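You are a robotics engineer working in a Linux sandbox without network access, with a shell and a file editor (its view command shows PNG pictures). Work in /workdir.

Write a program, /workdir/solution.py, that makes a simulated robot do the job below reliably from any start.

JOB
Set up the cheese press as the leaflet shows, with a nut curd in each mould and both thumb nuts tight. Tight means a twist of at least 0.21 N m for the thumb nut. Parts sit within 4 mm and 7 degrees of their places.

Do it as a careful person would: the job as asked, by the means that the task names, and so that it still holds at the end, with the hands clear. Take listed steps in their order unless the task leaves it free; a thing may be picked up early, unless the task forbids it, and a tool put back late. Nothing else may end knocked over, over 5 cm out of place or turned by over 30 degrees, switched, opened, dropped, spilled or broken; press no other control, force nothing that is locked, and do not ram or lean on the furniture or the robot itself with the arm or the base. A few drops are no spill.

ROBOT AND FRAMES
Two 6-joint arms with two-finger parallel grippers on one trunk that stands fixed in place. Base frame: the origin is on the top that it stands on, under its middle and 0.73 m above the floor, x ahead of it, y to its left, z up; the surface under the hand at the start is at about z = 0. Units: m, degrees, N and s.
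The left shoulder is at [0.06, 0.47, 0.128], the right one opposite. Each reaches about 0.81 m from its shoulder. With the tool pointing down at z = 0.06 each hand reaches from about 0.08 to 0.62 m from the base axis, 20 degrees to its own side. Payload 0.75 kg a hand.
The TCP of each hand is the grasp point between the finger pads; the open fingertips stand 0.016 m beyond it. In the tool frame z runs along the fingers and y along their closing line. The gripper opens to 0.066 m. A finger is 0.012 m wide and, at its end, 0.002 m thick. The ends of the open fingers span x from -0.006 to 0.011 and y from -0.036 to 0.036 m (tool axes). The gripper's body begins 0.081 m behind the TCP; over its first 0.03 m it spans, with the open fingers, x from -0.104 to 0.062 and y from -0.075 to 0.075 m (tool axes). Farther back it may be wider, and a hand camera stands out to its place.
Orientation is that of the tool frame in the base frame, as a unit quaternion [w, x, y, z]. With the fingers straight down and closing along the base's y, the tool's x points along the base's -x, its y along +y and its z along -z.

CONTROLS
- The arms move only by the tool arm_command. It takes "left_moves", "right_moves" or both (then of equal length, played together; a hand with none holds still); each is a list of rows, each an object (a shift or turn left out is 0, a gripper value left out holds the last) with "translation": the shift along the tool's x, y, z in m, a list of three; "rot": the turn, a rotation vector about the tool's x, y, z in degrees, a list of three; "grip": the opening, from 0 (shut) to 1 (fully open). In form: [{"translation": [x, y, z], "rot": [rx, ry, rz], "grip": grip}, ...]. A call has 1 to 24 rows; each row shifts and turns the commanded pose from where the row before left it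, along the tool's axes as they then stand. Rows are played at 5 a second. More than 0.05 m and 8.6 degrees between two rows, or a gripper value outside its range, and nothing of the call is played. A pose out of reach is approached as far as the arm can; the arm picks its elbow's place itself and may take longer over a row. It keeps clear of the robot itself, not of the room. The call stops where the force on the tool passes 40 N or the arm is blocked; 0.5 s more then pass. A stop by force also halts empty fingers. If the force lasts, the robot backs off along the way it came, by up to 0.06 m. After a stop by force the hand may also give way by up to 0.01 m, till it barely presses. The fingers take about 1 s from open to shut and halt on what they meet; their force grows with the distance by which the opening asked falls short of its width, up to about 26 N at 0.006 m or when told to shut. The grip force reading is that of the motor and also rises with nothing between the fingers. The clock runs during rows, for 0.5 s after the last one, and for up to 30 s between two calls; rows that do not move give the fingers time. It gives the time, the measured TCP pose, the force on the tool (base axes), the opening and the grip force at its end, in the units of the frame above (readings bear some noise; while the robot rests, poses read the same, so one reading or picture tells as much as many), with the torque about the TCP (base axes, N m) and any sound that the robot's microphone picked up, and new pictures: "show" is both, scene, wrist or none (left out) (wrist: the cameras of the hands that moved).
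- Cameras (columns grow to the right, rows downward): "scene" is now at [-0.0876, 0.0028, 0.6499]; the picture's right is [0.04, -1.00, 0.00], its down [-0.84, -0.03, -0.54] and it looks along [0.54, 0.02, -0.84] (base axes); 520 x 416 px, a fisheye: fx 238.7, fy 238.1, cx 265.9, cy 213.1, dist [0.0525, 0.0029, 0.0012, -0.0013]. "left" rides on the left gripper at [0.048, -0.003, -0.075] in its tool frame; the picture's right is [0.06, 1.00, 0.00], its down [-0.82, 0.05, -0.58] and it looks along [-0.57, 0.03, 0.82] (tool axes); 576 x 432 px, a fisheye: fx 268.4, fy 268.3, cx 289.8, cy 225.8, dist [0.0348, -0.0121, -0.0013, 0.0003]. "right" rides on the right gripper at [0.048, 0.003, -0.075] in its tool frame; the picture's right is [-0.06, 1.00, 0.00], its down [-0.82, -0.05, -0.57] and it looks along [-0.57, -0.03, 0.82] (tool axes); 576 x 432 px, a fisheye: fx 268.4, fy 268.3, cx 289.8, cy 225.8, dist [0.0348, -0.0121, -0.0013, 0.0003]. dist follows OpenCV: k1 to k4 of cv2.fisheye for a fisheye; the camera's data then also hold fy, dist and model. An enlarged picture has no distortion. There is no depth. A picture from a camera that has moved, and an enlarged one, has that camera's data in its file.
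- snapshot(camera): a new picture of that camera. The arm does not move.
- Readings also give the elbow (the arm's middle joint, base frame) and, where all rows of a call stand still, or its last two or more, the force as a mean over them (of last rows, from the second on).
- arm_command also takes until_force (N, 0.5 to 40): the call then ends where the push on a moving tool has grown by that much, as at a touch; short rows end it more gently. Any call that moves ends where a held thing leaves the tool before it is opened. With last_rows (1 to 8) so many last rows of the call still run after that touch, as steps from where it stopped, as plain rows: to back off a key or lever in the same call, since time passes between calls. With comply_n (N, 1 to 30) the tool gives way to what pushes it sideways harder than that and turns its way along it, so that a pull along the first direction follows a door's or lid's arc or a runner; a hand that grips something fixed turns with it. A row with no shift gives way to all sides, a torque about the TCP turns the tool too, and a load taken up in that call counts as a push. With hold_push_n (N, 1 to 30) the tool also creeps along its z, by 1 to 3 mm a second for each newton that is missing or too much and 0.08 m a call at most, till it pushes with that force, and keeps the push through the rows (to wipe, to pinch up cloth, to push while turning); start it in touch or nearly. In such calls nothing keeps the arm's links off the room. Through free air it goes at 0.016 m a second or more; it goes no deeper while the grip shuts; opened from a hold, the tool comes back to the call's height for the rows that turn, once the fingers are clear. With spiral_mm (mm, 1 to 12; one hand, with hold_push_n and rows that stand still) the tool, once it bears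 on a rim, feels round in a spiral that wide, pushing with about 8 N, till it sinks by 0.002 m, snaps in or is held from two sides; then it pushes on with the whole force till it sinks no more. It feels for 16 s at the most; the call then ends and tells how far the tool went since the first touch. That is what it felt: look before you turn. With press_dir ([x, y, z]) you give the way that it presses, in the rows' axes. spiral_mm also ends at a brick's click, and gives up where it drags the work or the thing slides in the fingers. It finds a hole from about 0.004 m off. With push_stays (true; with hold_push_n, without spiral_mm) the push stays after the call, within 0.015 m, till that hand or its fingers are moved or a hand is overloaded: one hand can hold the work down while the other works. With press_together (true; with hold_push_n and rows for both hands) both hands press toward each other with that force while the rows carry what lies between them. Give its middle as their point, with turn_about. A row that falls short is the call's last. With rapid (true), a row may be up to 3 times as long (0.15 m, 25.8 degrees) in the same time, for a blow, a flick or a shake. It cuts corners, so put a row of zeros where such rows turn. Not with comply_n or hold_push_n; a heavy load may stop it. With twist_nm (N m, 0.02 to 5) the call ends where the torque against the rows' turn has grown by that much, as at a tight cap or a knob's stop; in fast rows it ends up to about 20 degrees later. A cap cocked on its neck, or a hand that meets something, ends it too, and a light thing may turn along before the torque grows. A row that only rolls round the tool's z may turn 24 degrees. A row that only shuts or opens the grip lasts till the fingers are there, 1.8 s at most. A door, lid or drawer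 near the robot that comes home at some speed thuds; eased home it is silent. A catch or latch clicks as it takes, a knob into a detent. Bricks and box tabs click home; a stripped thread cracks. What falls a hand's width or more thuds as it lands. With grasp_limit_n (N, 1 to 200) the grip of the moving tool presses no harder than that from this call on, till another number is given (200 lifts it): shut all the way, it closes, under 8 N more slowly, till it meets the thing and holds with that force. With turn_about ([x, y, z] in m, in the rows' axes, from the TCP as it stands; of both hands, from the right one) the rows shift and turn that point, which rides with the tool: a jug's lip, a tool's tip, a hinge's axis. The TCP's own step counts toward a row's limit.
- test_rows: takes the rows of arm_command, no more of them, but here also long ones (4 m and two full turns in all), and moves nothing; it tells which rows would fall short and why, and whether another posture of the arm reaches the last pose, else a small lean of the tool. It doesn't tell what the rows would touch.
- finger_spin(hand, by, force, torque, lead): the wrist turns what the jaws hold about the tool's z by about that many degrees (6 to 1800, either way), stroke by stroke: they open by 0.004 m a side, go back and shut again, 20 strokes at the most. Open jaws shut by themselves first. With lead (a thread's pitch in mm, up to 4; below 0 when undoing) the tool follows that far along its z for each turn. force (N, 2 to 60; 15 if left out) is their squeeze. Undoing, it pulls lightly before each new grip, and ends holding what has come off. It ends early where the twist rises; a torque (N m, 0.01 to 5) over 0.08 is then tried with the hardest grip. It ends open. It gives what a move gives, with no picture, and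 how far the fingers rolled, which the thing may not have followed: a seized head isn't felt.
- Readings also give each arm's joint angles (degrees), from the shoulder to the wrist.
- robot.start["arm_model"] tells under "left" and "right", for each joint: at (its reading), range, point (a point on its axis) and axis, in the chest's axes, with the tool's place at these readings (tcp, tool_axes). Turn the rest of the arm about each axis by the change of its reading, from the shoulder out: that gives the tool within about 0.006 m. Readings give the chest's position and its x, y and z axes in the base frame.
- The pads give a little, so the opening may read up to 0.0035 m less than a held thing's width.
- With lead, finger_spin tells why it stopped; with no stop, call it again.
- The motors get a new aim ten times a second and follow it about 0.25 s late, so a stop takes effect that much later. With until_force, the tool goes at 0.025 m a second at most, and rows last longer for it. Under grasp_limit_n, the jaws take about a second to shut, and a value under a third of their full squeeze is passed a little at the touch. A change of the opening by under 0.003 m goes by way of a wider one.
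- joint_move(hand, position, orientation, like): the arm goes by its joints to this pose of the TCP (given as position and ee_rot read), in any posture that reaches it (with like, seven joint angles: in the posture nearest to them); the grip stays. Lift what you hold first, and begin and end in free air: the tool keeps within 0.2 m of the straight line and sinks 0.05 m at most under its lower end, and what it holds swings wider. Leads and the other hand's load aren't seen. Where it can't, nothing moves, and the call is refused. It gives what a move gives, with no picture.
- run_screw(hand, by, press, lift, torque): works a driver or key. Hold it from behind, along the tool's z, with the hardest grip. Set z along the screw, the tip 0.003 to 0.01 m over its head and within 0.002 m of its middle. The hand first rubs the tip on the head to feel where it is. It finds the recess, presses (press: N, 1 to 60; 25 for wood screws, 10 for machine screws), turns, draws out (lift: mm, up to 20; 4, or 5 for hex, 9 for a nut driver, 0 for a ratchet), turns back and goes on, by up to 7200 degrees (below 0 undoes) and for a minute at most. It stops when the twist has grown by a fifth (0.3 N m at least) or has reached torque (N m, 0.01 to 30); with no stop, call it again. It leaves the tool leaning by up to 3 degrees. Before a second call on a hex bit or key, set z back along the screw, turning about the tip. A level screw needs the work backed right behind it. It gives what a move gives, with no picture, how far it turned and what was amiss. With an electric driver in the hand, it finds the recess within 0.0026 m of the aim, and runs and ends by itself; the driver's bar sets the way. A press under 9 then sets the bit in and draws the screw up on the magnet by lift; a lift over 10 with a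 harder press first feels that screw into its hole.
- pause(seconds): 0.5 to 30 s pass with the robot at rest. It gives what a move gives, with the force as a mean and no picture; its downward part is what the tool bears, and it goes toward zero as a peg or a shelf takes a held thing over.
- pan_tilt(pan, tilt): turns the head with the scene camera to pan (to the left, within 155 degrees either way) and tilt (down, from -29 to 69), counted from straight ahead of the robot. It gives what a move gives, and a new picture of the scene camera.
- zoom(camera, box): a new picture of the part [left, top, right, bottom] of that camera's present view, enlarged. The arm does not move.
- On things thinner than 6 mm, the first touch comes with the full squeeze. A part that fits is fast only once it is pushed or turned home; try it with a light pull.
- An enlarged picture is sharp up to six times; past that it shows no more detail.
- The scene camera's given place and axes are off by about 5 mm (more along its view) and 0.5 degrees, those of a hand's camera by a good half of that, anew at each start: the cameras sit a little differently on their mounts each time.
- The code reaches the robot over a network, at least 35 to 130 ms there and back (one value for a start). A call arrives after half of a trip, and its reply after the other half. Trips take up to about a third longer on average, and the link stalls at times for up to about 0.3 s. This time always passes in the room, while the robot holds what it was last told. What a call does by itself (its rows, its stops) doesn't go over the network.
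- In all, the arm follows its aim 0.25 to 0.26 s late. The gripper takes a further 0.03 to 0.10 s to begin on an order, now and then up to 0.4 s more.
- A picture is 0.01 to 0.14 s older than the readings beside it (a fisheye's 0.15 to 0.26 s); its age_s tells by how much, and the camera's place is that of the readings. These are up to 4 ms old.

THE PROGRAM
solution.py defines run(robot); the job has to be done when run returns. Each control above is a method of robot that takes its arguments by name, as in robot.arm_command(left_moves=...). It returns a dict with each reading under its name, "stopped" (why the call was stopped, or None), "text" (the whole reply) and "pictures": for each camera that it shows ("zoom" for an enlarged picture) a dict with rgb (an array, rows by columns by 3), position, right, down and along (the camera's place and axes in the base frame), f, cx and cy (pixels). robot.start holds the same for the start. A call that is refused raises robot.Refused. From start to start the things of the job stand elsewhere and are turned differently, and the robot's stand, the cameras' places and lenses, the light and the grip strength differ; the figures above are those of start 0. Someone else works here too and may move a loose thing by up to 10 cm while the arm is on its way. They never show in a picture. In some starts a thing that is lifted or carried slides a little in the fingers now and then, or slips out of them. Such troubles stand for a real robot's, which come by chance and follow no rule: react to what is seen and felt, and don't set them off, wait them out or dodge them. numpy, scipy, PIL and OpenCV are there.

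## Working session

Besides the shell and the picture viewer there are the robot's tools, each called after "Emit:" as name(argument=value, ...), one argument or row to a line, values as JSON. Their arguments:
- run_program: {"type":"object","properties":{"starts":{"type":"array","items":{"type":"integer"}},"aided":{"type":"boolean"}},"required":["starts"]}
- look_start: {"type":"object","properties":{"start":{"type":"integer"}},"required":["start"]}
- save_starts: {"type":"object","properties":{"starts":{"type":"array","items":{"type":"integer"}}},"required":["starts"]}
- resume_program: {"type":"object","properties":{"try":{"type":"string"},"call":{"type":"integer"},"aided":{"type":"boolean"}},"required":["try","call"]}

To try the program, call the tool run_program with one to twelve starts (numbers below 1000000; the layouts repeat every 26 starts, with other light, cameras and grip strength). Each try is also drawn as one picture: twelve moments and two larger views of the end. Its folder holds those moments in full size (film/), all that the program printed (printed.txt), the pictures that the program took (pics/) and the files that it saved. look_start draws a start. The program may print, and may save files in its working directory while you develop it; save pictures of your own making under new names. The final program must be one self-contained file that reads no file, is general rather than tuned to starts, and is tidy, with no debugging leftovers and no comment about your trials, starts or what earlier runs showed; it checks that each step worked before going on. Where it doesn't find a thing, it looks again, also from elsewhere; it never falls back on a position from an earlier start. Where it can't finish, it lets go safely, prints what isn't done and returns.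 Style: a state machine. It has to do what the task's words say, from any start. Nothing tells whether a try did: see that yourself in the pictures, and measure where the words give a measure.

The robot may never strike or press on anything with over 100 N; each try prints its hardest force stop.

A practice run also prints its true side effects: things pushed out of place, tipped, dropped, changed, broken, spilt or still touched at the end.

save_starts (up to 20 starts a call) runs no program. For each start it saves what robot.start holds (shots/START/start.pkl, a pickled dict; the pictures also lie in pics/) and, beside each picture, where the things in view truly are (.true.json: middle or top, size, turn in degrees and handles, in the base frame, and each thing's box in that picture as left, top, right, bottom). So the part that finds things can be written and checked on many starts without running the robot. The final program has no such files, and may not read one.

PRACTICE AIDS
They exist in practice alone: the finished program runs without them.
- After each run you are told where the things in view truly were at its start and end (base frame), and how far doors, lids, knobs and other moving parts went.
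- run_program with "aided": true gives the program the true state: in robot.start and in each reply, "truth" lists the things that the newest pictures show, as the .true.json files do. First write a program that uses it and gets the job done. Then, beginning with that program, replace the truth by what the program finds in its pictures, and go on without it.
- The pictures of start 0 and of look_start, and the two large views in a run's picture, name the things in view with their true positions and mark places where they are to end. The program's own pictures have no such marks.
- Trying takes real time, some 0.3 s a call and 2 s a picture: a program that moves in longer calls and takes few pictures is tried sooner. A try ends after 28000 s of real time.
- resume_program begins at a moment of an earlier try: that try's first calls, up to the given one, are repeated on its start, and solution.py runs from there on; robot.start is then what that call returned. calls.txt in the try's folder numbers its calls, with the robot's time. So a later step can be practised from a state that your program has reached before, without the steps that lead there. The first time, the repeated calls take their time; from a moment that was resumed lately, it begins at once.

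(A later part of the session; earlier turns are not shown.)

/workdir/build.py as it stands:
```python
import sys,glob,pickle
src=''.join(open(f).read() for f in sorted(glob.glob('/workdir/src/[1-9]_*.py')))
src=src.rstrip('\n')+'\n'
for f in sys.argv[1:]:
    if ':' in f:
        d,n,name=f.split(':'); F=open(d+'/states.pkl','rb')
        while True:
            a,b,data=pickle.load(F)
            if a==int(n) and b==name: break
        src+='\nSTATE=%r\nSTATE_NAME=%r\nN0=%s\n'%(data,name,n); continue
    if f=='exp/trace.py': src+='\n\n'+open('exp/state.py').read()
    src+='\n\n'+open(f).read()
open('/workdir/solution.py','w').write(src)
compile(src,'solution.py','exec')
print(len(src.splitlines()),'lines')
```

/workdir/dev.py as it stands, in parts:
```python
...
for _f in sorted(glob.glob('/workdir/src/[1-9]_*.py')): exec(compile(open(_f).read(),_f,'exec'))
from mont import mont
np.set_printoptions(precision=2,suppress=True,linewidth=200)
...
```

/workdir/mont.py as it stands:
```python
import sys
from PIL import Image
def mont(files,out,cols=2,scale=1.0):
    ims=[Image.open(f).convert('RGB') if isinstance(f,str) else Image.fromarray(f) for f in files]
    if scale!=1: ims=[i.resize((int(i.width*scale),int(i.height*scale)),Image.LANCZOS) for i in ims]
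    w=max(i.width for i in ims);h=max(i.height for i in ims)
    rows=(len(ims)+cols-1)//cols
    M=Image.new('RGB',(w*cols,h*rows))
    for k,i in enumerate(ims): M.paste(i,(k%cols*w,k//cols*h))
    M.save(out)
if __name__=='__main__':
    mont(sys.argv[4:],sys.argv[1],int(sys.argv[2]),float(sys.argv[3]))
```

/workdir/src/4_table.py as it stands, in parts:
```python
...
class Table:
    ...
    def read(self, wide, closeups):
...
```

```bash
cd /workdir && cat src/5_arm.py src/6_plan.py
```

```text
# ---------------------------------------------------------------- the arms

UPPER_ARM, FOREARM, HAND, CRANK = 0.3059, 0.3, 0.1997, 11.24
WIDEST = 66 * MM
DOWN = np.diag([-1.0, 1.0, -1.0])
JOINT_LIMITS = np.array([(-150, -65, 21, -85, 20, -165), (150, 67, 157, 85, 121, 165)])


class Arm:
    """One arm: its kinematics, the errors of its readings, its moves and its camera.

    `read` is the tool's pose as the motors tell it, `tool` where it truly is on the map, `aim` the
    commanded joint angles, and `held` the part between the fingers, with its pose in the tool frame.
    """

    def __init__(self, robot, side):
        self.robot, self.side = robot, side
        self.shoulder = np.add(robot.start["arm_model"][side]["point"][1], robot.start["chest position"])
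        self.errors, self.variance = np.zeros(24), np.eye(24)
        self.held = self.mount = self.green = None
        self.mishaps = []  # the poses aimed at when something went wrong
        self.take_in(robot.start)
        self.aim = self.goal = self.seen_at = self.joints

    def take_in(self, reply):
        w, x, y, z = reply[self.side + "_ee_rot"]
        self.read = frame(Rotation.from_quat([x, y, z, w]).as_matrix(), reply[self.side + "_position"])
        self.joints = self.joints_of(self.read)
        self.opening, self.push = reply[self.side + "_width"], reply[self.side + "_wrist_force"][2]
        self.reply = reply

    # Kinematics

    def joints_of(self, pose):
        wrist = moved(pose, -HAND * Z) - self.shoulder
        bend = np.arccos(np.clip((wrist @ wrist - UPPER_ARM ** 2 - FOREARM ** 2) / (2 * UPPER_ARM * FOREARM), -1, 1))
        lift = np.arctan2(norm(wrist[:2]), wrist[2]) - np.arctan2(FOREARM * np.sin(bend), UPPER_ARM + FOREARM * np.cos(bend))
        waist, lift, bend = heading(wrist), np.degrees(lift), np.degrees(bend)
        rest = (turn(Z * waist) @ turn(Y * (lift + bend))).T @ pose[:3, :3]
        return np.array([waist, lift - CRANK, bend + CRANK, heading(rest[:, 2]), angle_between(Z, rest[:, 2]),
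                         heading(rest[2] * [-1, 1, 1])])

    def links(self, joints):
        """The tool's pose, and each joint's axis and a point on it."""
        waist = turn(Z * joints[0])
        forearm = waist @ turn(Y * (joints[1] + joints[2]))
        hand = forearm @ turn(Z * joints[3]) @ turn(Y * joints[4])
        elbow = self.shoulder + UPPER_ARM * waist @ turn(Y * (joints[1] + CRANK)) @ Z
        wrist = elbow + FOREARM * forearm @ Z
        return (frame(hand @ turn(Z * joints[5]), wrist + HAND * hand @ Z),
                np.array([Z, waist @ Y, waist @ Y, forearm @ Z, hand @ Y, hand @ Z]),
                np.array([self.shoulder, self.shoulder, elbow, wrist, wrist, wrist]))

    def pose_of(self, joints):
        return self.links(joints)[0]

    def spare(self, pose):
        """How far the joints stay from their limits at a true pose; below zero it is out of reach."""
        joints = self.joints_of(self.read_for(pose))
        return min((joints - JOINT_LIMITS[0]).min(), (JOINT_LIMITS[1] - joints).min())

    def unease(self, pose):
        """The cost of a pose with a stretched elbow, which steers badly, a twisted wrist, or a mishap to its name."""
        joints = self.joints_of(self.read_for(pose))
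        changes = [inverse(pose) @ mishap for mishap in self.mishaps]
        mishaps = sum(norm(change[:3, 3]) < 25 * MM and norm(turn_vector(change)) < 28 for change in changes)
        return (max(0, 50 - joints[2]) / 5) ** 2 + (joints[5] / 150) ** 2 + 4 * mishaps

    # The errors of the readings: an offset of each joint, of the tool and of the map, and a rest
    # that holds near the posture of the last picture. A Kalman filter learns them.

    def nearness(self, joints):
        return np.exp(-(norm((joints - self.seen_at) * [1, 1, 1, 1, 1, 0.4]) / 40) ** 2)

    def effects(self, read):
        joints = self.joints_of(read)
        _, axes, points = self.links(joints)
        by_joints = np.hstack([np.radians(np.cross(axes, read[:3, 3] - points)), axes]).T
        return np.hstack([by_joints * [0.8, 0.6, 0.8, 2.5, 2, 2.5], leeway(0.7, 0.3, read), leeway([6, 6, 2], 0.35),
                          leeway(0.8, 0.25) * self.nearness(joints)])

    def true_of(self, read):
        error = self.effects(read) @ self.errors
        return frame(turn(error[3:]) @ read[:3, :3], read[:3, 3] + error[:3])

    def read_for(self, pose):
        read = pose
        for _ in range(3):
            error = self.effects(read) @ self.errors
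            read = frame(turn(-error[3:]) @ pose[:3, :3], pose[:3, 3] - error[:3])
        return read

    @property
    def tool(self):
        return self.true_of(self.read)

    @property
    def load(self):
        """The held part where it is on the map, in a list that is empty if there is none."""
        return [self.held.at(self.tool @ self.held.pose)] if self.held else []

    # The camera

    def picture(self):
        view = View(self.robot.snapshot(camera=self.side)["pictures"][self.side], self.side, self.green)
        if self.mount is None:
            fingers = Thing("fingers", self.read, [finger_edges(self.opening)])
            fit = Fit([view], [fingers], leeway(3, 0.1), view.eye)
            if fit.support < 0.6:
                raise Setback(f"the {self.side} camera does not show its fingers clearly")
            self.mount, self.green = inverse(fit.motion @ self.read) @ view.pose, Chart(view).views[0].green
        view.pose = self.tool @ self.mount
        mask_fingers(view, self.tool, self.opening)
        return view

    def look(self, things):
        """Takes a picture and learns from the known things in it where the hand truly is."""
        view = self.picture()
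        fading = np.r_[np.ones(18), np.full(6, 0.9 * self.nearness(self.joints))]
        self.errors, self.seen_at = self.errors * fading, self.joints
        self.variance = self.variance * np.outer(fading, fading) + np.diag(1 - fading ** 2)
        effects = self.effects(self.read)
        expected = effects @ self.variance @ effects.T
        view.pose, place = self.tool @ self.mount, self.tool[:3, 3]
        fit = Fit([view], things, 1.5 * np.linalg.cholesky(expected), place, self.load, starts=60, spacing=7)
        view.support = fit.support
        if fit.support > 0.35:
            change = np.r_[moved(fit.motion, place) - place, turn_vector(fit.motion)]
            gain = self.variance @ effects.T @ np.linalg.inv(expected + 9 * fit.variance)
            self.errors = self.errors - gain @ change
            self.variance = self.variance - gain @ effects @ self.variance
            view.pose = self.tool @ self.mount
        return view

    # Moves. `goal` holds the joint angles last asked for. Coming down, the arm rests near its aim;
    # on the way up, friction holds the shoulder and the elbow back, so their aim has to lead.

    def lead(self, joints):
        return np.array([0, -0.6 - 3.2 * norm((self.pose_of(joints)[:3, 3] - self.shoulder)[:2]), -0.6, 0, 0, 0])

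    def command(self, rows, **options):
        self.take_in(self.robot.arm_command(**{self.side + "_moves": rows}, **options))
        short = "out of reach" in self.reply["text"] and any("rot" in row for row in rows)
        stop = self.reply["stopped"] or "falls short of its aim" * short
        if stop:
            self.aim = self.goal = self.joints
        if stop and "torque grew" not in stop:
            raise Setback(f"the {self.side} arm {stop}")

    def play(self, aims):
        rows = []
        for aim in aims:
            change = inverse(self.pose_of(self.aim)) @ self.pose_of(aim)
            count = 1 + int(max(norm(change[:3, 3]) / 0.048, norm(turn_vector(change)) / 8.4))
            shift, spin = change[:3, 3] / count, turn_vector(change) / count
            rows += [{"translation": (turn(-spin * i) @ shift).tolist(), "rot": spin.tolist()} for i in range(count)]
            self.aim = aim
        rows.append({})
        for first in range(0, len(rows), 24):
            self.command(rows[first:first + 24])

    def line(self, poses, pace):
        path = []
        for end in map(self.read_for, poses):
            start = self.pose_of(self.goal)
            shift, spin = end[:3, 3] - start[:3, 3], turn_vector(end @ inverse(start))
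            count = 1 + int(max(norm(shift), norm(spin) * 3.2 * MM) / pace)
            path += [self.joints_of(frame(turn(spin * share) @ start[:3, :3], start[:3, 3] + shift * share))
                     for share in np.arange(1, count + 1) / count]
            self.goal = path[-1]
        return path

    def go(self, up=(), down=(), pace=25 * MM):
        """Moves in straight lines, first up and across through some true poses, then down through others."""
        rising, sinking = self.line(up, pace), np.reshape(self.line(down, pace / 2), (-1, 6))
        sinking[::-1, 1] = np.minimum.accumulate(sinking[::-1, 1])  # a shoulder that overshoots would not come back
        rising += list(sinking[:1]) if rising else []
        self.play([*(joints + self.lead(joints) for joints in rising), *sinking])

    def accept(self, share=1.0):
        """After a descent in free air: lets the next move make up for a share of what this one missed."""
        self.aim = self.goal = self.goal + share * (self.joints - self.goal)

    def creep(self, pose):
        self.go(down=[pose], pace=8 * MM)
        self.accept(0.55)

    def stir(self, radius):
        """Leads the fingertips once round a small circle by the wrist alone, whose joints hardly stick."""
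        pose, wrist = self.pose_of(self.aim), self.links(self.aim)[2][-1]
        tilts = np.degrees(radius / HAND) * (ring(10) + 0.7 * np.outer(np.tile(ring(5)[:, 1], 2), Z))
        self.play([self.joints_of(about(turn(tilt), wrist) @ pose) for tilt in (*tilts, tilts[0], 0 * Z)])

    def poise(self, sink=0.0):
        """Aims so that the hand neither sinks nor rises by itself while its wrist rolls."""
        self.goal = self.joints_of(shifted(self.pose_of(self.goal), -sink * Z))
        self.play([self.goal + self.lead(self.goal) / 2])

    def grip(self, opening, **options):
        self.command([{"grip": float(np.clip(opening / WIDEST, 0, 1))}, {}], **options)

    def roll(self, angle, opening=None, **options):
        """Rolls the wrist, after setting the fingers if an opening is given. Returns the twist then felt."""
        count = 1 + int(abs(angle) / 23.9)
        rows = [] if opening is None else [{"grip": opening / WIDEST}]
        self.aim, self.goal = (joints + angle * np.eye(6)[5] for joints in (self.aim, self.goal))
        self.command(rows + [{"rot": [0, 0, float(angle / count)]}] * count + [{}], **options)
        return self.reply[self.side + "_torque"][2]


# ---------------------------------------------------------------- planning

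PAD = np.array([3, 0, 13]) * MM  # where the fingertips bear, in the tool frame
TIP_CORNERS = np.array([(-3, 0, 16), (10, 0, 16)]) * MM
HOVER = 45 * MM
STAGING_COST, LAST_RESORT = 5, 200
Stance = namedtuple("Stance", "cost tool")
Plan = namedtuple("Plan", "cost arm part hold step spot")
Perch = namedtuple("Perch", "stroke arm tool step")
NO_STANCE, NO_PLAN = Stance(np.inf, None), Plan(np.inf, *[None] * 5)


def cheapest(options, default):
    return min([default, *options], key=lambda option: option.cost)


def gape(kind):
    """The opening with which the fingers come to a part or leave it."""
    return min(WIDEST, (PARTS[kind].width + (9 if kind == "bar" else 16)) * MM)


def holds(kind):
    """The ways to hold a part, as their cost and its pose in the tool frame, the best first."""
    pitches = (0, 15, 30) if kind == "bar" else (0, 15, 30, 45, 58, 90) + (135,) * (kind == "nut")
    offsets = (0, 25, 50, 75) if kind == "bar" else (0,)
    ways = []
    for pitch, offset in {(a * p, b * o) for p in pitches for o in offsets for a in (-1, 1) for b in (-1, 1)}:
        tool = frame(DOWN @ turn(Y * pitch), np.array([offset, 0, PARTS[kind].grip]) * MM) @ frame(place=-PAD)
        tool = shifted(tool, Z * max(0, 2.2 * MM - moved(tool, TIP_CORNERS)[:, 2].min()))
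        ways.append((abs(pitch) / 8 + (pitch / 12) ** 2 + (offset / 25) ** 2, inverse(tool)))
    return sorted(ways, key=lambda way: way[0])


def slide_room(held):
    """How far a held part can slide down before it leaves the fingers."""
    return max(TIP_CORNERS[0, 2] - (held.foot + held.axis * held.height)[2], 5 * MM)


def clearance(tool, boxes, points):
    points = moved(inverse(tool), points[norm(points - moved(tool, -0.08 * Z)) < 0.24])[:, None]
    return norm(np.maximum(0, np.maximum(boxes[:, 0] - points, points - boxes[:, 1]))).min(initial=1)


def upward(tool):
    """The direction nearest to straight up in which the fingers slide along a part."""
    return unit(Z - tool[2, 1] * tool[:3, 1])


def within_reach(arm, tool):
    """The pose, leaned outward or inward about its place as far as it takes to reach it."""
    across = np.cross(unit((tool[:3, 3] - arm.shoulder) * [1, 1, 0]), Z)
    for lean in sorted(range(-39, 60, 3), key=abs):
        leaned = about(turn(across * lean), tool[:3, 3]) @ tool
        if arm.spare(leaned) >= 0:
            return leaned
    raise Setback(f"the way is out of the {arm.side} arm's reach")


def stance(table, arm, part, hold, rise, without=()):
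    """The best pose of the tool on a part, from which it can go up by `rise` without turning."""
    obstacles, boxes = table.obstacles(without), gripper_boxes(gape(part.kind))
    corners = np.array([(x, y, high[2]) for low, high in boxes for x in np.linspace(low[0], high[0], 6) for y in (low[1], high[1])])
    best = NO_STANCE
    for way_up, yaw in itertools.product(part.ways_up(), range(0, 360, 180 if part.kind == "bar" else 10)):
        tool = way_up.pose @ frame(turn(Z * yaw)) @ inverse(hold)
        if tool[2, 2] > -0.45 or abs(tool[2, 1]) > 0.5:
            continue
        way = [shifted(tool, upward(tool) * height) for height in np.linspace(0, rise, 4)]
        spare = min(arm.spare(way[0]), arm.spare(way[-1]))
        low = moved(tool, corners)
        floor = (low[:, 2] - table.ground(low, 2 * MM)).min() / MM
        if spare < -3 or floor < -1.5:
            continue
        near = obstacles[obstacles[:, 2] > low[:, 2].min() + MM]
        gap = min(clearance(pose, boxes, near) for pose in way) / MM
        if gap > 0.3:
            outlook = tool[:3, 0] @ (table.board.foot - tool[:3, 3])
            cost = ((max(0, 12 - gap) / 2.2) ** 2 + (max(0, 8 - spare) / 5) ** 2 + 4 * abs(tool[2, 1]) + 2 * outlook
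                    + arm.unease(tool) + LAST_RESORT * (spare < 0 or floor < 0.8 or gap < 2))
            best = cheapest([Stance(cost, tool)], best)
    return best


def seating(table, arm, step, hold):
    """The stance in which a held part is let go on the press."""
    kind, end = step
    level = PARTS[kind].seat
    if kind == "curd":
        level = PARTS[kind].entry + 6 - moved(inverse(hold), TIP_CORNERS)[:, 2].min() / MM
    part = Thing(kind, table.seat(step) @ frame(place=(level - PARTS[kind].seat) * MM * Z))
    below = [thing for (_, other), thing in table.seated.items() if end * other >= 0]
    return stance(table, arm, part, hold, (PARTS[kind].entry + 14 - level) * MM, below)


def picking(table, arm, part, hold, gone=None):
    return stance(table, arm, part, hold, HOVER, [part, gone])


def direct_plan(table, arms, parts, steps, gone=None, limit=np.inf):
    """A plan to take one of the parts straight to its seat."""
    best = NO_PLAN
    for (cost, hold), arm in itertools.product(holds(parts[0].kind), arms):
        if cost - 1 > min(best.cost, limit):
            break
        pick, part = min(((picking(table, arm, p, hold, gone).cost, p) for p in parts), key=lambda pair: pair[0])
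        if cost + pick - 0.5 < best.cost:
            place, step = min((seating(table, arm, s, hold).cost, s) for s in steps)
            best = cheapest([Plan(cost + pick + place, arm, part, hold, step, None)], best)
    return best


def free_spots(table, samples, arms, gone=None):
    """Flat, free places for a part, turned like one of the samples, that the arms can get to; the handiest first."""
    others = cKDTree(table.obstacles([gone])[:, :2])
    grid = np.mgrid[0.12:0.48:0.015, -0.33:0.331:0.015, 0:1].reshape(3, -1).T + table.board.foot * Y
    reach = np.max([norm((grid - arm.shoulder)[:, :2]) for arm in arms], axis=0)
    spots = []
    for sample in samples:
        points = grid[:, None] + np.unique((sample.skin() * [1, 1, 0]).round(4), axis=0)
        edge = table.beyond(table.board, points)
        on_board, on_table = edge.max(1) < -2 * MM, edge.min(1) > 12 * MM
        gap = others.query(points[..., :2], distance_upper_bound=0.1)[0].min(1)
        cost = 40 * np.maximum(np.abs(reach - 0.4) - 0.08, 0) + np.interp(gap, [0, 0.045, 0.1], [4, 0.4, 0]) + on_table
        cost -= np.abs(unit((grid - arms[0].shoulder) * [1, 1, 0]) @ sample.axis)
        spots += [(cost[i], sample.at(shifted(sample.pose, grid[i] + Z * BOARD_TOP * on_board[i])))
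                  for i in np.flatnonzero((on_board | on_table) & (gap > 12 * MM) & (edge.max(1) < 0.1))]
    chosen = []
    for _, spot in sorted(spots, key=lambda option: option[0]):
        if len(chosen) < 6 and all(norm(spot.middle - other.middle) > 0.025 for other in chosen):
            chosen.append(spot)
    return chosen


def staged_plan(table, arms, parts, posture):
    """A plan to set one of the parts down on a free spot, from where an arm can take it to the press."""
    best, later = NO_PLAN, table.foreseen(parts[0].kind)
    steps, _ = later.next_up()
    takers = [arm for arm in arms if any(seating(later, arm, step, holds(step[0])[0][1]).cost < 6 for step in steps)]
    for part, arm in itertools.product(parts, arms):
        picks = ((cost + picking(table, arm, part, hold).cost, hold) for cost, hold in holds(part.kind))
        picks = list(itertools.islice((pick for pick in picks if pick[0] < best.cost), 2))
        for spot in free_spots(table, posture(part.kind, 15), [arm] if arm in takers else arms, part) if picks else []:
            for cost, hold in picks:
                cost += picking(table, arm, spot, hold, part).cost
                if cost + 1 < best.cost:
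                    cost += direct_plan(later, arms, [spot], steps, part, best.cost - cost).cost
                    best = cheapest([Plan(cost, arm, part, hold, None, spot)], best)
    return best._replace(cost=best.cost + STAGING_COST)


def clearing_plan(table, arms):
    """A plan to move a part away from the press early, if the stack would later hem it in."""
    for part in [part for part in table.loose if table.beyond(table.base, part.skin()).min() < 50 * MM]:
        now, later = (min(cost + picking(room, arm, part, hold).cost for cost, hold in holds(part.kind)[:5] for arm in arms)
                      for room in (table, table.foreseen(part.kind)))
        if later > now + 12:
            plan = staged_plan(table, arms, [part], upright)
            if plan.cost < min(later + STAGING_COST, LAST_RESORT):
                return plan
    return NO_PLAN


def fitting_plan(table, arms):
    """The best plan for the part that comes next: straight to its seat, or by way of a free spot."""
    steps, parts = table.next_up()
    plan = direct_plan(table, arms, parts, steps)
    for posture, limit in ((upright, STAGING_COST + 1), (toppled, LAST_RESORT - 1)):
        if plan.cost > limit:
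            plan = cheapest([staged_plan(table, arms, parts, posture)], plan)
    return plan


def perch_plan(table, arms, step):
    """The arm that can turn a nut in the longest strokes, and its pose at the start of a stroke."""
    nut, boxes = table.seated[step], gripper_boxes(gape("nut"))
    obstacles = table.obstacles([thing for (_, end), thing in table.seated.items() if end * step[1] >= 0])
    best = Perch(0, None, None, step)
    for arm in arms:
        place = nut.foot + 5 * MM * nut.axis
        square = frame(swing(Z, nut.axis) @ turn(Z * heading(place - arm.shoulder)) @ DOWN, place)
        with contextlib.suppress(Setback):
            middle = within_reach(arm, square)
            lean = angle_between(middle[:3, 2], square[:3, 2])
            rolls = np.arange(-140, 141, 10)
            tools = [middle @ frame(turn(Z * roll)) for roll in rolls]
            free = [clearance(tool, boxes[-4:], obstacles) > 10 * MM and clearance(tool, boxes, obstacles) > 3 * MM
                    and lean * abs(np.sin(np.radians(roll))) < 4.5 for roll, tool in zip(rolls, tools)]
            for span, in ndimage.find_objects(ndimage.label(free)[0]):
                stroke = np.ptp(rolls[span]) - norm(place - arm.shoulder)
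                best = max(best, Perch(stroke, arm, tools[span.start], step), key=lambda perch: perch.stroke)
    if not best.arm:
        raise Setback("neither hand has the reach and the room to turn the nut")
    return best


def route(table, arm, end):
    """Poses from the tool's present one to `end`: up, across just clear of everything, and down."""
    first, last = arm.joints, arm.joints_of(arm.read_for(end))
    count = 2 + int(np.abs((last - first) / [3.5, 3.5, 5, 6, 6, 7.5]).max())
    poses = [arm.true_of(arm.pose_of(joints)) for joints in np.linspace(first, last, count)]
    boxes, obstacles = gripper_boxes(arm.opening), table.obstacles()
    if arm.held:
        boxes = np.vstack([boxes, [(arm.held.skin().min(0), arm.held.skin().max(0) + slide_room(arm.held) * Z)]])
    heights = np.array([pose[2, 3] for pose in poses])
    for index, pose in list(enumerate(poses))[1:-1]:
        while clearance(shifted(pose, (heights[index] - pose[2, 3]) * Z), boxes, obstacles) < 18 * MM and heights[index] < 0.3:
            heights[index] += 10 * MM
    heights = ndimage.maximum_filter1d(heights, 3)
    heights = np.minimum(np.maximum.accumulate(heights), np.maximum.accumulate(heights[::-1])[::-1])
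    poses = [poses[0], *(shifted(pose, (height - pose[2, 3]) * Z) for pose, height in zip(poses, heights)), end]
    way = []
    for start, stop in zip(poses, poses[1:]):
        count = 1 + int(abs(stop[2, 3] - start[2, 3]) / 0.024)
        way += [within_reach(arm, shifted(stop, (start - stop)[:3, 3] * left / count)) for left in range(count)[::-1]]
    return way[:-count], way[-count:]
```

```bash
cd /workdir && cat src/7_job.py; cat exp/mock.py exp/state.py exp/stop.py
```

```text
# ---------------------------------------------------------------- the job

PITCH = 1.25 * MM
FREE_TURN = 1950  # how far a nut turns from the start of its thread while it stays clear of its spring
TIGHT = 0.28  # N m beyond the twist of a free nut, which leaves a margin for the noise of the reading
LOOKOUTS = np.array([(0.42, 0.36, 0.2), (0.42, 0.17, 0.2), (0.28, 0.22, 0.2), (0.2, 0.25, 0.2)])  # for the left hand
PATIENCE = 5  # setbacks at one step before the job is given up


class Job:
    """The state machine. Each state is a method that returns the next one; a Setback leads to `recover`.

    Each part:  survey > choose > (search) > prepare > reach > grasp > carry > align > lower > release > leave
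    Each nut:   survey > choose > perch > run_down > tighten > leave
    """

    def __init__(self, robot):
        self.robot, self.arms = robot, [Arm(robot, side) for side in ("left", "right")]
        self.table = Table(robot, self.arms)
        self.plan, self.setbacks, self.attempts = NO_PLAN, Counter(), 0
        self.goal = self.seat = None
        self.best_support = 0.0
        self.slack = {step: FREE_TURN for step in STEPS if step[0] == "nut"}  # of the nuts that are not yet tight

    @property
    def arm(self):
        return self.plan.arm

    @property
    def kind(self):
        return self.plan.part.kind

    @property
    def patience(self):
        return PATIENCE - max(self.setbacks.values(), default=0)

    def run(self):
        state = self.begin
        while state:
            try:
                state = state()
            except (Setback, self.robot.Refused) as setback:
                print(f"Setback in {state.__name__}: {setback}")
                self.setbacks[len(self.table.open_steps) + len(self.slack)] += 1
                state = self.let_go if self.patience < -2 else self.recover if self.table.leaflet else self.begin

    # States that look and decide

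    def begin(self):
        for arm in self.arms:
            arm.go([frame(DOWN, arm.tool[:3, 3] * [1, 1, 0] + 0.27 * Z), self.rest_pose(arm)])
        self.table.survey()
        for arm in self.arms:
            arm.look(self.table.things)
        return self.choose

    def survey(self):
        self.park()
        self.table.side_views = [arm.look(self.table.things) for arm in self.arms if self.table.astray and not arm.held]
        self.table.survey()
        return self.choose

    def choose(self):
        if self.arm and self.arm.held:
            return self.put_aside
        steps, parts = self.table.next_up()
        if self.patience <= 0 or not (steps or self.slack):
            return self.finish
        if not steps:
            return self.perch
        return self.search if len(parts) < len(steps) else self.prepare

    def search(self):
        """Looks for a missing part all over the table, from several places."""
        steps, parts = self.table.next_up()
        for chart in self.outlooks():
            self.table.look_for(steps[0][0], chart)
            steps, parts = self.table.next_up()
            if len(parts) >= len(steps):
                break
        self.park()
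        if steps and not parts:
            raise Setback(f"no {steps[0][0]} is to be seen")
        return self.prepare if steps else self.choose

    def prepare(self):
        for kind, _ in self.table.skipped():
            raise Setback(f"a {kind} is missing under other parts")
        for planner in (clearing_plan, fitting_plan):
            self.plan = planner(self.table, self.arms)
            if self.plan.arm:
                return self.reach
        for part in self.table.next_up()[1]:
            self.table.refute(part)
        raise Setback(f"there is no way to take a {self.table.open_steps[0][0]} to the press")

    # States that move a part

    def reach(self):
        part = self.plan.part
        self.goal = picking(self.table, self.arm, part, self.plan.hold).tool
        self.come_down_on(part)
        return self.grasp

    def grasp(self):
        arm, part = self.arm, self.plan.part
        arm.grip(0, grasp_limit_n=12 if self.kind == "curd" else 200)
        if not -5 < arm.opening / MM - PARTS[self.kind].width < 2:
            raise Setback(f"the fingers stand {arm.opening / MM:.0f} mm apart, which is not the {self.kind}'s width")
        arm.held = max(part.at(inverse(self.goal) @ part.pose).ways_up(), key=lambda way: way.axis @ self.plan.hold[:3, 2])
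        arm.held.pose[:3, 3] += (inverse(arm.tool) @ self.goal)[:3, 3] * [1, 0, 1]
        self.table.take(part, self.plan.step)
        self.best_support = 0.0
        arm.go([shifted(self.goal, upward(self.goal) * 30 * MM)], pace=12 * MM)
        self.check_grip()
        self.find_load(arm.look(self.table.things), 2)
        return self.carry

    def carry(self):
        arm, step, spot = self.arm, self.plan.step, self.plan.spot
        cost, tool = seating(self.table, arm, step, arm.held.pose) if step else picking(self.table, arm, spot, arm.held.pose)
        if cost == np.inf:
            raise Setback(f"the {self.kind} sits badly in the fingers")
        self.goal = tool
        self.seat = self.table.seat(step) if step else frame(place=moved(self.goal, arm.held.foot))
        self.attempts = 0
        self.travel(self.at_height(self.entry + 15 * MM + slide_room(arm.held)))
        return self.align

    def align(self):
        """Creeps down to just over the entry, steering by the pictures; starts anew if it ends up off."""
        arm = self.arm
        play = PARTS[self.kind].play * MM if self.plan.step else 4 * MM
        for round_ in range(5):
            self.measure()
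            for _ in range(16):
                left = self.height - self.entry
                if left < 3 * MM:
                    break
                arm.creep(self.at_height(self.entry + np.clip(left - 3.5 * MM, 1.5 * MM, 0.8 * left)))
                self.check_grip()
            self.measure()
            if self.miss < (3 * MM if self.height < self.entry - 4 * MM else play * (1 + round_ / 3)):
                return self.lower
            self.back_off()
        raise Setback(f"the {self.kind} cannot be steered over its place")

    def lower(self):
        """Goes straight down till the part is in its seat. Where it meets something first, the wrist feels round."""
        arm, start, top = self.arm, self.arm.true_of(self.arm.pose_of(self.arm.goal)), self.height
        end = self.height_at(self.goal) if self.kind == "curd" and self.plan.step else 0.0
        depth, circles = 0.0, [4 * MM, 3 * MM, 2 * MM] if self.plan.step else []
        while self.height > end + 0.5 * MM:
            strain = max((depth - top + self.height) / (5.5 * MM), arm.push / 11)
            if strain > (0.6 if self.height < end + 2.5 * MM else 1.7):
                break
            if strain > 1 and circles:
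                arm.stir(circles.pop() * (1 if self.height > self.entry - 4 * MM else 0.5))
            else:
                depth += np.clip(min(self.height - end, self.entry - self.height) / 2, 2 * MM, 6 * MM)
                arm.go(down=[shifted(start, -depth * self.seat[:3, 2])], pace=8 * MM)
            self.check_grip()
        self.find_load(arm.look(self.table.things))
        if self.height < np.clip(self.entry - 5 * MM, end + 3 * MM, end + 8 * MM) and self.slant < (2.5 if self.kind == "bar" else 8):
            return self.release
        self.back_off()
        self.attempts += 1
        if self.attempts > 3:
            raise Setback(f"the {self.kind} does not go down into its place")
        return self.align

    def release(self):
        arm, table, step = self.arm, self.table, self.plan.step
        if step:
            table.seated[step] = arm.held.at(self.seat)
        else:
            table.loose.append(self.plan.spot)
        arm.held = None
        self.open_up(gape(self.kind))
        return self.leave

    # States that turn a nut. A nut that is tightened alone tips the bar, so both are run down first.

    def perch(self):
        self.plan = perch_plan(self.table, self.arms, max(self.slack, key=self.slack.get))
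        self.goal, nut = self.plan.tool, self.table.seated[self.plan.step]
        self.come_down_on(nut)
        self.arm.accept()
        self.arm.poise()
        return self.run_down

    def run_down(self):
        arm, step = self.arm, self.plan.step
        while self.slack[step]:
            start, angle = arm.aim[5], min(self.plan.stroke, self.slack[step])
            self.slack[step] -= angle
            arm.roll(angle, opening=0, grasp_limit_n=200, twist_nm=0.2)
            if arm.reply["stopped"]:
                self.slack[step] = 0
            self.end_stroke(start)
        return self.leave if any(self.slack.values()) else self.tighten

    def tighten(self):
        """Turns in ever smaller steps and reads the twist at rest, till three readings in a row say tight."""
        arm = self.arm
        free = np.mean([arm.roll(3) for _ in range(6)])
        arm.roll(-18)
        for _ in range(1 + int(FREE_TURN / self.plan.stroke)):
            start, twists = arm.aim[5], [0.0] * 3
            arm.grip(0, grasp_limit_n=200)
            while arm.aim[5] - start < self.plan.stroke - 5 and np.mean(twists[-3:]) < TIGHT:
                twists.append(arm.roll(np.interp(max(twists[-2:]) / TIGHT, [0.4, 0.8, 1.2], [18, 5, 1])) - free)
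            self.end_stroke(start)
            if np.mean(twists[-3:]) >= TIGHT:
                del self.slack[self.plan.step]
                return self.leave
        raise Setback("the nut does not get tight")

    def leave(self):
        self.withdraw(self.arm)
        return self.survey

    # States for when things go wrong, and the end

    def recover(self):
        """Backs away from a step that failed. A part that is still in the fingers stays there."""
        arm = self.arm
        if arm and not self.rests(arm):
            arm.mishaps.append(self.goal)
            self.take_stock(arm)
            if not arm.held:
                self.open_up(min(arm.opening + 12 * MM, WIDEST))
            self.withdraw(arm, 70 * MM if arm.held else 45 * MM)
            arm.go(down=[shifted(arm.true_of(arm.pose_of(arm.goal)), -3 * MM * Z)])
            arm.accept()
        return self.survey

    def put_aside(self):
        """Sets down a part that could not be fitted, so that it can be taken anew."""
        arm = self.arm
        for posture in (upright, toppled):
            for spot in free_spots(self.table, posture(self.kind, 15), [arm]):
                if picking(self.table, arm, spot, arm.held.pose).cost < np.inf:
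                    self.plan = self.plan._replace(step=None, spot=spot)
                    return self.carry
        raise Setback(f"there is no place to set the {self.kind} down")

    def let_go(self):
        """The last resort: lowers a held part where it is till it touches something, and leaves it there."""
        for arm in [arm for arm in self.arms if arm.held]:
            with contextlib.suppress(Setback, self.robot.Refused):
                start = arm.tool
                for depth in np.arange(0, start[2, 3], 5 * MM):
                    arm.go(down=[shifted(start, -depth * Z)])
                    if depth > 20 * MM and arm.tool[2, 3] > start[2, 3] - depth + 8 * MM:
                        break
            with contextlib.suppress(Setback, self.robot.Refused):
                arm.grip(arm.opening + 12 * MM)
                self.withdraw(arm)
        return self.finish

    def finish(self):
        undone = [f"{count} x {kind} to be put on the press" for kind, count in Counter(k for k, _ in self.table.open_steps).items()]
        undone += [f"{len(self.slack)} x nut to be tightened"] if self.slack else []
        undone += ["a nut is tight before it is down" for step, nut in self.table.seated.items() if step[0] == "nut"
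                   and step not in self.slack and moved(inverse(self.table.seat(step)), nut.foot)[2] > -4 * MM]
        print("Not done: " + "; ".join(undone) if undone else "The press is set up and both thumb nuts are tight.")

    # Their helpers

    @staticmethod
    def rest_pose(arm):
        """Beside the board, out of the scene camera's way, with the hand's camera on the press."""
        side = np.sign(arm.shoulder[1])
        return frame(turn(Z * -90 * side) @ DOWN @ turn(Y * -22), (0.31, 0.38 * side, 0.25))

    def rests(self, arm):
        return norm((arm.tool - self.rest_pose(arm))[:3, 3]) < 0.03

    def park(self):
        for arm in self.arms:
            if not self.rests(arm):
                arm.go(*route(self.table, arm, self.rest_pose(arm)))
            if not arm.held and arm.opening < WIDEST - 3 * MM:
                arm.grip(WIDEST)

    def outlooks(self):
        """Charts from the head, from each hand as it goes over the table, and of what the resting arm hid."""
        table = self.table
        yield table.whole_chart()
        for arm in self.arms:
            for place in LOOKOUTS * [1, np.sign(arm.shoulder[1]), 1]:
                arm.go(*route(table, arm, within_reach(arm, frame(turn(Z * heading(place - arm.shoulder)) @ DOWN, place))))
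                yield Chart(arm.look(table.things))
            yield table.whole_chart()
            self.park()

    def come_down_on(self, part):
        """Takes the open fingers to their goal round a part, looking at it before each step down."""
        arm, up = self.arm, upward(self.goal)
        arm.grip(gape(part.kind))
        clear = ((part.skin() - moved(self.goal, PAD)) @ up).max() + 9 * MM
        self.travel(shifted(self.goal, up * max(HOVER, clear + 20 * MM)))
        wanted, lag = np.inf, 0.0
        for _ in range(14):
            self.find_part(part)
            off = (arm.tool - self.goal)[:3, 3]
            height, aside = off @ up, norm(off - up * (off @ up))
            lag = max(lag + 0.55 * (height - wanted), 0)
            strain = max(lag / (3 * MM), arm.push / 10)
            if aside < 3 * MM and height < (1.2 * MM if strain < 1 else min(0.35 * part.height, 6 * MM)):
                return
            if strain > 2.2:
                break
            if height > clear + 6 * MM:
                wanted = clear + 3 * MM
            elif aside > 2.5 * MM:
                wanted = max(height - MM, 0)
            else:
                wanted = max(0.3 * height - 1.5 * MM, 0)
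            arm.creep(within_reach(arm, shifted(self.goal, up * wanted)))
        raise Setback(f"the fingers do not come down round the {part.kind}")

    def open_up(self, opening):
        """Opens the fingers. If they are caught, as within a mould's rim, they ease off and try again higher up."""
        arm = self.arm
        for _ in range(4):
            arm.grip(opening)
            if arm.opening > opening - 4 * MM:
                return
            arm.grip(arm.opening - 3 * MM)
            self.withdraw(arm, 4 * MM)

    @staticmethod
    def withdraw(arm, rise=40 * MM):
        tool = arm.tool
        arm.go([within_reach(arm, shifted(tool, upward(tool) * height)) for height in (rise / 2, rise)], pace=10 * MM)

    def end_stroke(self, start):
        """Opens the fingers and rolls back to where the stroke began, as much lower as the nut has come down."""
        arm, nut = self.arm, self.table.seated[self.plan.step]
        if arm.opening < 20 * MM:
            raise Setback("the fingers have lost the nut")
        angle = arm.aim[5] - start
        nut.pose = shifted(nut.pose, -nut.axis * PITCH * angle / 360)
        arm.roll(-angle, opening=gape("nut") - 4 * MM)
        arm.poise(sink=PITCH * angle / 360)

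    def travel(self, pose):
        up, down = route(self.table, self.arm, within_reach(self.arm, shifted(pose, 12 * MM * Z)))
        self.arm.go(up, [*down, within_reach(self.arm, pose)])
        self.arm.accept(0.7)

    def back_off(self):
        above = [within_reach(self.arm, self.at_height(self.entry + rise)) for rise in (22 * MM, 14 * MM)]
        self.arm.go(above[:1], above[1:], pace=8 * MM)
        self.arm.accept(0.5)

    @property
    def entry(self):
        return (PARTS[self.kind].entry - PARTS[self.kind].seat) * MM if self.plan.step else 0.0

    def height_at(self, tool):
        return moved(inverse(self.seat) @ tool, self.arm.held.foot)[2]

    @property
    def height(self):
        """How far the held part is above its seat."""
        return self.height_at(self.arm.tool)

    @property
    def slant(self):
        return angle_between(self.arm.load[0].axis, self.seat[:3, 2]) if self.plan.step else 0.0

    def at_height(self, height):
        """The pose of the tool that has the held part square over its seat."""
        if not self.plan.step:
            return shifted(self.goal, Z * (height - self.height_at(self.goal)))
        yaw = heading((inverse(self.seat) @ self.goal @ self.arm.held.pose)[:3, 0])
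        yaw = 180 * round(yaw / 180) if self.kind == "bar" else yaw
        return self.seat @ frame(turn(Z * yaw), Z * height) @ inverse(self.arm.held.pose)

    @property
    def miss(self):
        """How far the held part's hole or middle is from where it has to come down."""
        points = np.outer((-1, 1), X) * (ROD_X * MM if self.kind == "bar" else 0)
        wanted = self.at_height(self.height) @ self.arm.held.pose
        return norm((moved(self.arm.load[0].pose, points) - moved(wanted, points))[:, :2]).max()

    def take_stock(self, arm):
        arm.command([{}] * 4)
        if arm.held and arm.opening < 5 * MM:
            self.table.astray.add(arm.held.kind)
            arm.held = None

    def check_grip(self):
        if self.arm.opening < 5 * MM:
            raise Setback(f"the {self.kind} has left the fingers")

    def find_part(self, part):
        """Corrects the place of the part that the hand is coming to, and the hand's goal with it."""
        table, view = self.table, self.arm.look(self.table.things)
        loose, middle = part in table.loose, part.middle
        group, spread = ([part], resting_leeway(part, 1.5, table.chart.eye)) if loose else (table.press, sliding(0.7, 0.3))
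        fit = Fit([view], group, spread, middle, table.things, starts=10)
        if loose and part.kind in table.astray:
            wide = Fit([view], group, resting_leeway(part, 8, table.chart.eye), middle, table.things, starts=200)
            fit = wide if wide.support > fit.support + 0.1 else fit
        for thing in group:
            thing.pose = fit.motion @ thing.pose
        self.goal = fit.motion @ self.goal
        if fit.count > 20 and fit.support < max(0.8 - colour_match([view], part, table.things), 0.3):
            if loose:
                table.refute(part)
            raise Setback(f"the {part.kind} is no longer where it was")
        if norm(part.middle - middle) > 8 * MM or angle_between(Z, fit.motion[:3, 2]) > 8:
            raise Setback(f"the {part.kind} does not rest as it seemed to")

    def find_load(self, view, doubt=1):
        """Measures how the part sits in the fingers; looks more widely if it seems to have slid."""
        arm, pad, press = self.arm, moved(self.arm.tool, PAD), self.table.press
        fit, load = fitted([view], *arm.load, doubt * leeway([0.7, 0.4, 0.4], [0.4, 1.2, 0.5], arm.tool), pad, press, 16)
        if fit.support < max(0.85 * self.best_support, 0.5):
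            slope = np.c_[np.cross(arm.tool[:3, 1], upward(arm.tool)), arm.tool[:3, 1], upward(arm.tool)]
            wide = fitted([view], *arm.load, leeway([1.5, 0.5, 6], [1, 8, 1], slope), pad, press, 200)
            fit, load = wide if wide[0].support > fit.support + 0.08 else (fit, load)
        if fit.support < 0.25:
            raise Setback(f"the {self.kind} is not seen in the fingers")
        self.best_support = max(self.best_support, fit.support)
        arm.held.pose = inverse(arm.tool) @ load.pose

    def measure(self):
        arm, table = self.arm, self.table
        view = arm.look(table.things)
        self.find_load(view)
        if self.plan.step and self.kind == "bar":
            self.measure_from_aside()
        elif self.plan.step:
            fit = Fit([view], table.press, leeway(0.6, 0.15), arm.load[0].foot, arm.load, starts=6)
            if fit.support < 0.3:
                raise Setback("the press is no longer where it was")
            fit.move_cameras([view])
            for guide in table.guides(self.plan.step):
                guide.pose = Fit([view], [guide], sliding(0.5, 0.01), guide.foot, table.press + arm.load, 6).motion @ guide.pose
            self.seat = fit.motion @ table.seat(self.plan.step)

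    def measure_from_aside(self):
        """The bar hides the press from its own hand, so the head and the other hand watch its ends."""
        arm, table = self.arm, self.table
        tips = moved(table.base.pose, np.array([(-ROD_X, 0, ROD_TOP - 25), (ROD_X, 0, ROD_TOP - 25)]) * MM)
        other, = (a for a in self.arms if a is not arm)
        closeups = []
        for wide in (table.overview, other.look(table.things)):
            views = [wide.zoom(self.robot, pixel) for pixel in wide.project(tips)]
            Fit(views, table.press, leeway(0.7, 0.1), tips.mean(0), arm.load, starts=10).move_cameras(views)
            closeups += views
        bar = arm.held.at(table.seat(self.plan.step) @ inverse(self.seat) @ arm.load[0].pose)
        fit = Fit(closeups, [bar], leeway(2, 0.8), bar.middle, [table.base], starts=30)
        self.seat = arm.load[0].pose @ inverse(fit.motion @ bar.pose) @ table.seat(self.plan.step)


def run(robot):
    Job(robot).run()
# smoke test of the state machine: ideal arm, no vision
exec(open('dev.py').read())
D=pickle.load(open('exp/sur.pkl','rb')); S=globals().get('S',26)
R0=list(records('runs/021_start%d'%S)); W,V0,wide0=D[S]
def _init(s,views,things,spread,pivot,others=(),starts=0,spacing=0): s.motion=np.eye(4); s.support=.7; s.count=99; s.variance=spread@spread.T/50; s.strain=0
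Fit.__init__=_init
colour_match=lambda *a:.9
def _survey(T):
    if not T.board:
        T.board=[w for w in W if w.kind=='board'][0]; T.base=[w for w in W if w.kind=='base'][0]; T.overview=wide0; T.chart=Chart(wide0,V0); T.find_leaflet(T.chart); T.loose=[w for w in W if w.kind in PARTS]
    if 'ONSURVEY' in globals(): ONSURVEY(T)
Table.survey=_survey
class Mock:
    class Refused(Exception): pass
    def __init__(s):
        s.start=R0[0][2]; s.p={h:rpose(s.start,h) for h in('left','right')}; s.w={'left':.066,'right':.066}; s.t=0; s.turned=Counter()
    def reply(s,tq=0):
        r=dict(s.start,text='',stopped=None,clock=s.t,pictures={})
        for h,p in s.p.items():
            q=Rotation.from_matrix(p[:3,:3]).as_quat(); r.update({h+'_position':p[:3,3].tolist(),h+'_ee_rot':[q[3],*q[:3]],h+'_width':s.w[h],h+'_torque':[0,0,tq]})
        return r
    def arm_command(s,**k):
        import json; json.dumps(k); tq=.03
        for h in s.p:
            rows=k.get(h+'_moves',[]); assert len(rows)<=24
            for row in rows:
                rot=np.array(row.get('rot',[0,0,0.])); tr=np.array(row.get('translation',[0,0,0.])); assert norm(tr)<=.05 and (norm(rot)<=8.6 or norm(rot)<=24 and not rot[:2].any())
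                s.p[h]=s.p[h]@frame(turn(rot),tr); s.t+=.2
                if 'grip' in row:
                    assert 0<=row['grip']<=1
                    s.w[h]=row['grip']*.066 or PARTS[J.plan.step[0] if J.plan.step else J.kind].width*MM-.001
                if isinstance(J.plan,Perch) and s.w[h]<.032: s.turned[J.plan.step]+=rot[2]; tq=.03+max(0,s.turned[J.plan.step]-2060)*.004
        s.t+=.6; r=s.reply(tq)
        if 'ONCMD' in globals(): ONCMD(s,r,k)
        return r
    def snapshot(s,camera): return dict(s.reply(),pictures={camera:[r for n,k,r in R0 if n=='snapshot' and k['camera']==camera][0]['pictures'][camera]})
    def zoom(s,camera,box): return dict(s.reply(),pictures=[r for n,k,r in R0 if n=='zoom'][0]['pictures'])
_ji=Job.__init__
def ji(s,r):
    global J; J=s; _ji(s,r)
Job.__init__=ji
LOGNAME='/tmp/mock.txt'; os.chdir('/tmp')
exec(open('/workdir/exp/trace.py').read())
dump_job=lambda j:b''; Rec.put=lambda s,n,k,r:setattr(s,'clock',r['clock'])
run(Mock())
# ---- dev: snapshots of the job's state
import types,io,pickle,sys,zlib
def _mod():
    m=sys.modules['sol']=types.ModuleType('sol')
    for n,c in list(globals().items()):
        if isinstance(c,type) and n in 'Chart Tube Block Wires Thing View Table Arm Job Plan Perch Stance Sighting Part'.split(): c.__module__='sol'; setattr(m,n,c)
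def dump_job(j):
    _mod(); b=io.BytesIO(); p=pickle.Pickler(b)
    p.persistent_id=lambda o:'robot' if o is j.robot else 'img' if isinstance(o,np.ndarray) and o.size>300000 else None
    p.dump(j); return zlib.compress(b.getvalue(),1)
def load_job(data,robot):
    _mod(); u=pickle.Unpickler(io.BytesIO(zlib.decompress(data))); u.persistent_load=lambda i:robot if i=='robot' else None; return u.load()
# stop after the next survey
_ch=Job.choose
def _stop(s):
    _stop.n+=1
    return None if _stop.n>=globals().get('STOPS',1) else _ch(s)
_stop.n=0; _stop.__name__='choose'; Job.choose=_stop
```

```bash
cd /workdir && grep -q "View.green=None" dev.py || sed -i 's/^from mont import mont/View.green=None\nfrom mont import mont/' dev.py; python3 -c "S=33;exec(open('exp/mock.py').read())"; tail -5 /tmp/mock.txt; cat exp/det2.py; time python3 exp/det2.py 029
```

```text
The press is set up and both thumb nuts are tight.
      TEXT 724 arm_command ['']
      TEXT 725 arm_command ['']
   map 0 of 0 []
[725 954s] finish
!! The press is set up and both thumb nuts are tight. | 
# first surveys of recorded runs: lowest true scores and highest false ones
exec(open('dev.py').read())
D=pickle.load(open('exp/sur.pkl','rb'))
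_id=Table.identify; L=[]
def ident(s,c,h):
    r=_id(s,c,h); L.append(r); return r
Table.identify=ident
for d in sorted(sum((glob.glob('runs/%s*'%a) for a in sys.argv[1:]),[])):
    R=records(d); start=next(R)[2]
    for n,k,r in R:
        if n=='pan_tilt': break
    wide=View(r['pictures']['scene']); V=[View(next(R)[2]['pictures']['zoom']) for _ in range(8)]
    rb=type('R',(),{'start':start}); T=Table(None,[Arm(rb,s) for s in('left','right')]); L.clear()
    if 'ASTRAY' in os.environ: T.astray=set(PARTS)
    t=time.time(); T.read(wide,V); s=26+int(d.split('start')[1])%26; o=[]
    if s in D:
        W=D[s][0]; b=[w for w in W if w.kind=='board'][0]; M=b.pose@inverse(T.board.pose)
        if M[0,0]<0: M=b.pose@frame(turn(Z*180))@inverse(T.board.pose)
        for p in T.loose:
            q=p.at(M@p.pose); w=min((w for w in W if w.kind==p.kind),key=lambda w:norm(w.middle-q.middle)); e=norm(w.middle-q.middle)*1000; a=angle_between(Z,p.axis)-w.t['tilt']
            if e>4 or abs(a)>4: o.append('%s %.1fmm %.0f/%d'%(p.kind,e,a,w.t['tilt']))
    tr=sorted((round(s,2),p.kind) for s,p in L if p in T.loose)[:3]
    fa=sorted((round(s,2),p.kind) for s,p in L if all(norm(p.middle-q.middle)>.02 for q in T.loose if q.kind==p.kind))[-2:]
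    print(d[5:],'%.0fs'%(time.time()-t),len(T.loose),' '.join('%s %.2f'%x[::-1] for x in tr),'|',' '.join('%s %.2f'%x[::-1] for x in fa),o,flush=True)
029_start53 16s 13 follower 1.37 mould 1.56 mould 1.60 | mould 0.54 nut 0.72 []
029_start54 13s 13 follower 1.61 spring 1.61 curd 1.65 | nut 0.75 bar 1.31 []
029_start55 13s 13 curd 1.48 follower 1.49 follower 1.53 | spring 0.79 bar 1.37 []
029_start56 15s 13 spring 1.44 mould 1.61 nut 1.63 | bar 1.21 bar 1.22 []
029_start57 16s 13 mould 1.49 nut 1.58 follower 1.60 | nut 0.75 bar 1.36 []
029_start58 12s 13 curd 1.57 mould 1.59 curd 1.61 | nut 0.52 bar 1.31 []
029_start59 12s 12 nut 1.44 curd 1.46 mould 1.48 | nut 0.76 bar 1.20 []
029_start60 12s 13 spring 1.05 mould 1.34 curd 1.46 | mould 0.72 bar 1.27 []
029_start61 11s 13 curd 1.29 follower 1.35 nut 1.53 | nut 0.66 bar 1.31 []
029_start62 12s 13 nut 1.45 mould 1.55 spring 1.57 | nut 0.69 bar 1.30 ['nut 1.0mm -4/16']
029_start63 12s 13 follower 1.36 follower 1.41 mould 1.55 | bar 1.30 bar 1.33 []
029_start64 14s 13 mould 1.59 nut 1.60 follower 1.68 | nut 0.87 bar 1.25 []
real	2m41.198s
user	2m41.637s
sys	0m1.479s
```

```bash
cd /workdir && python3 build.py exp/trace.py
```

```text
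1979 lines
```

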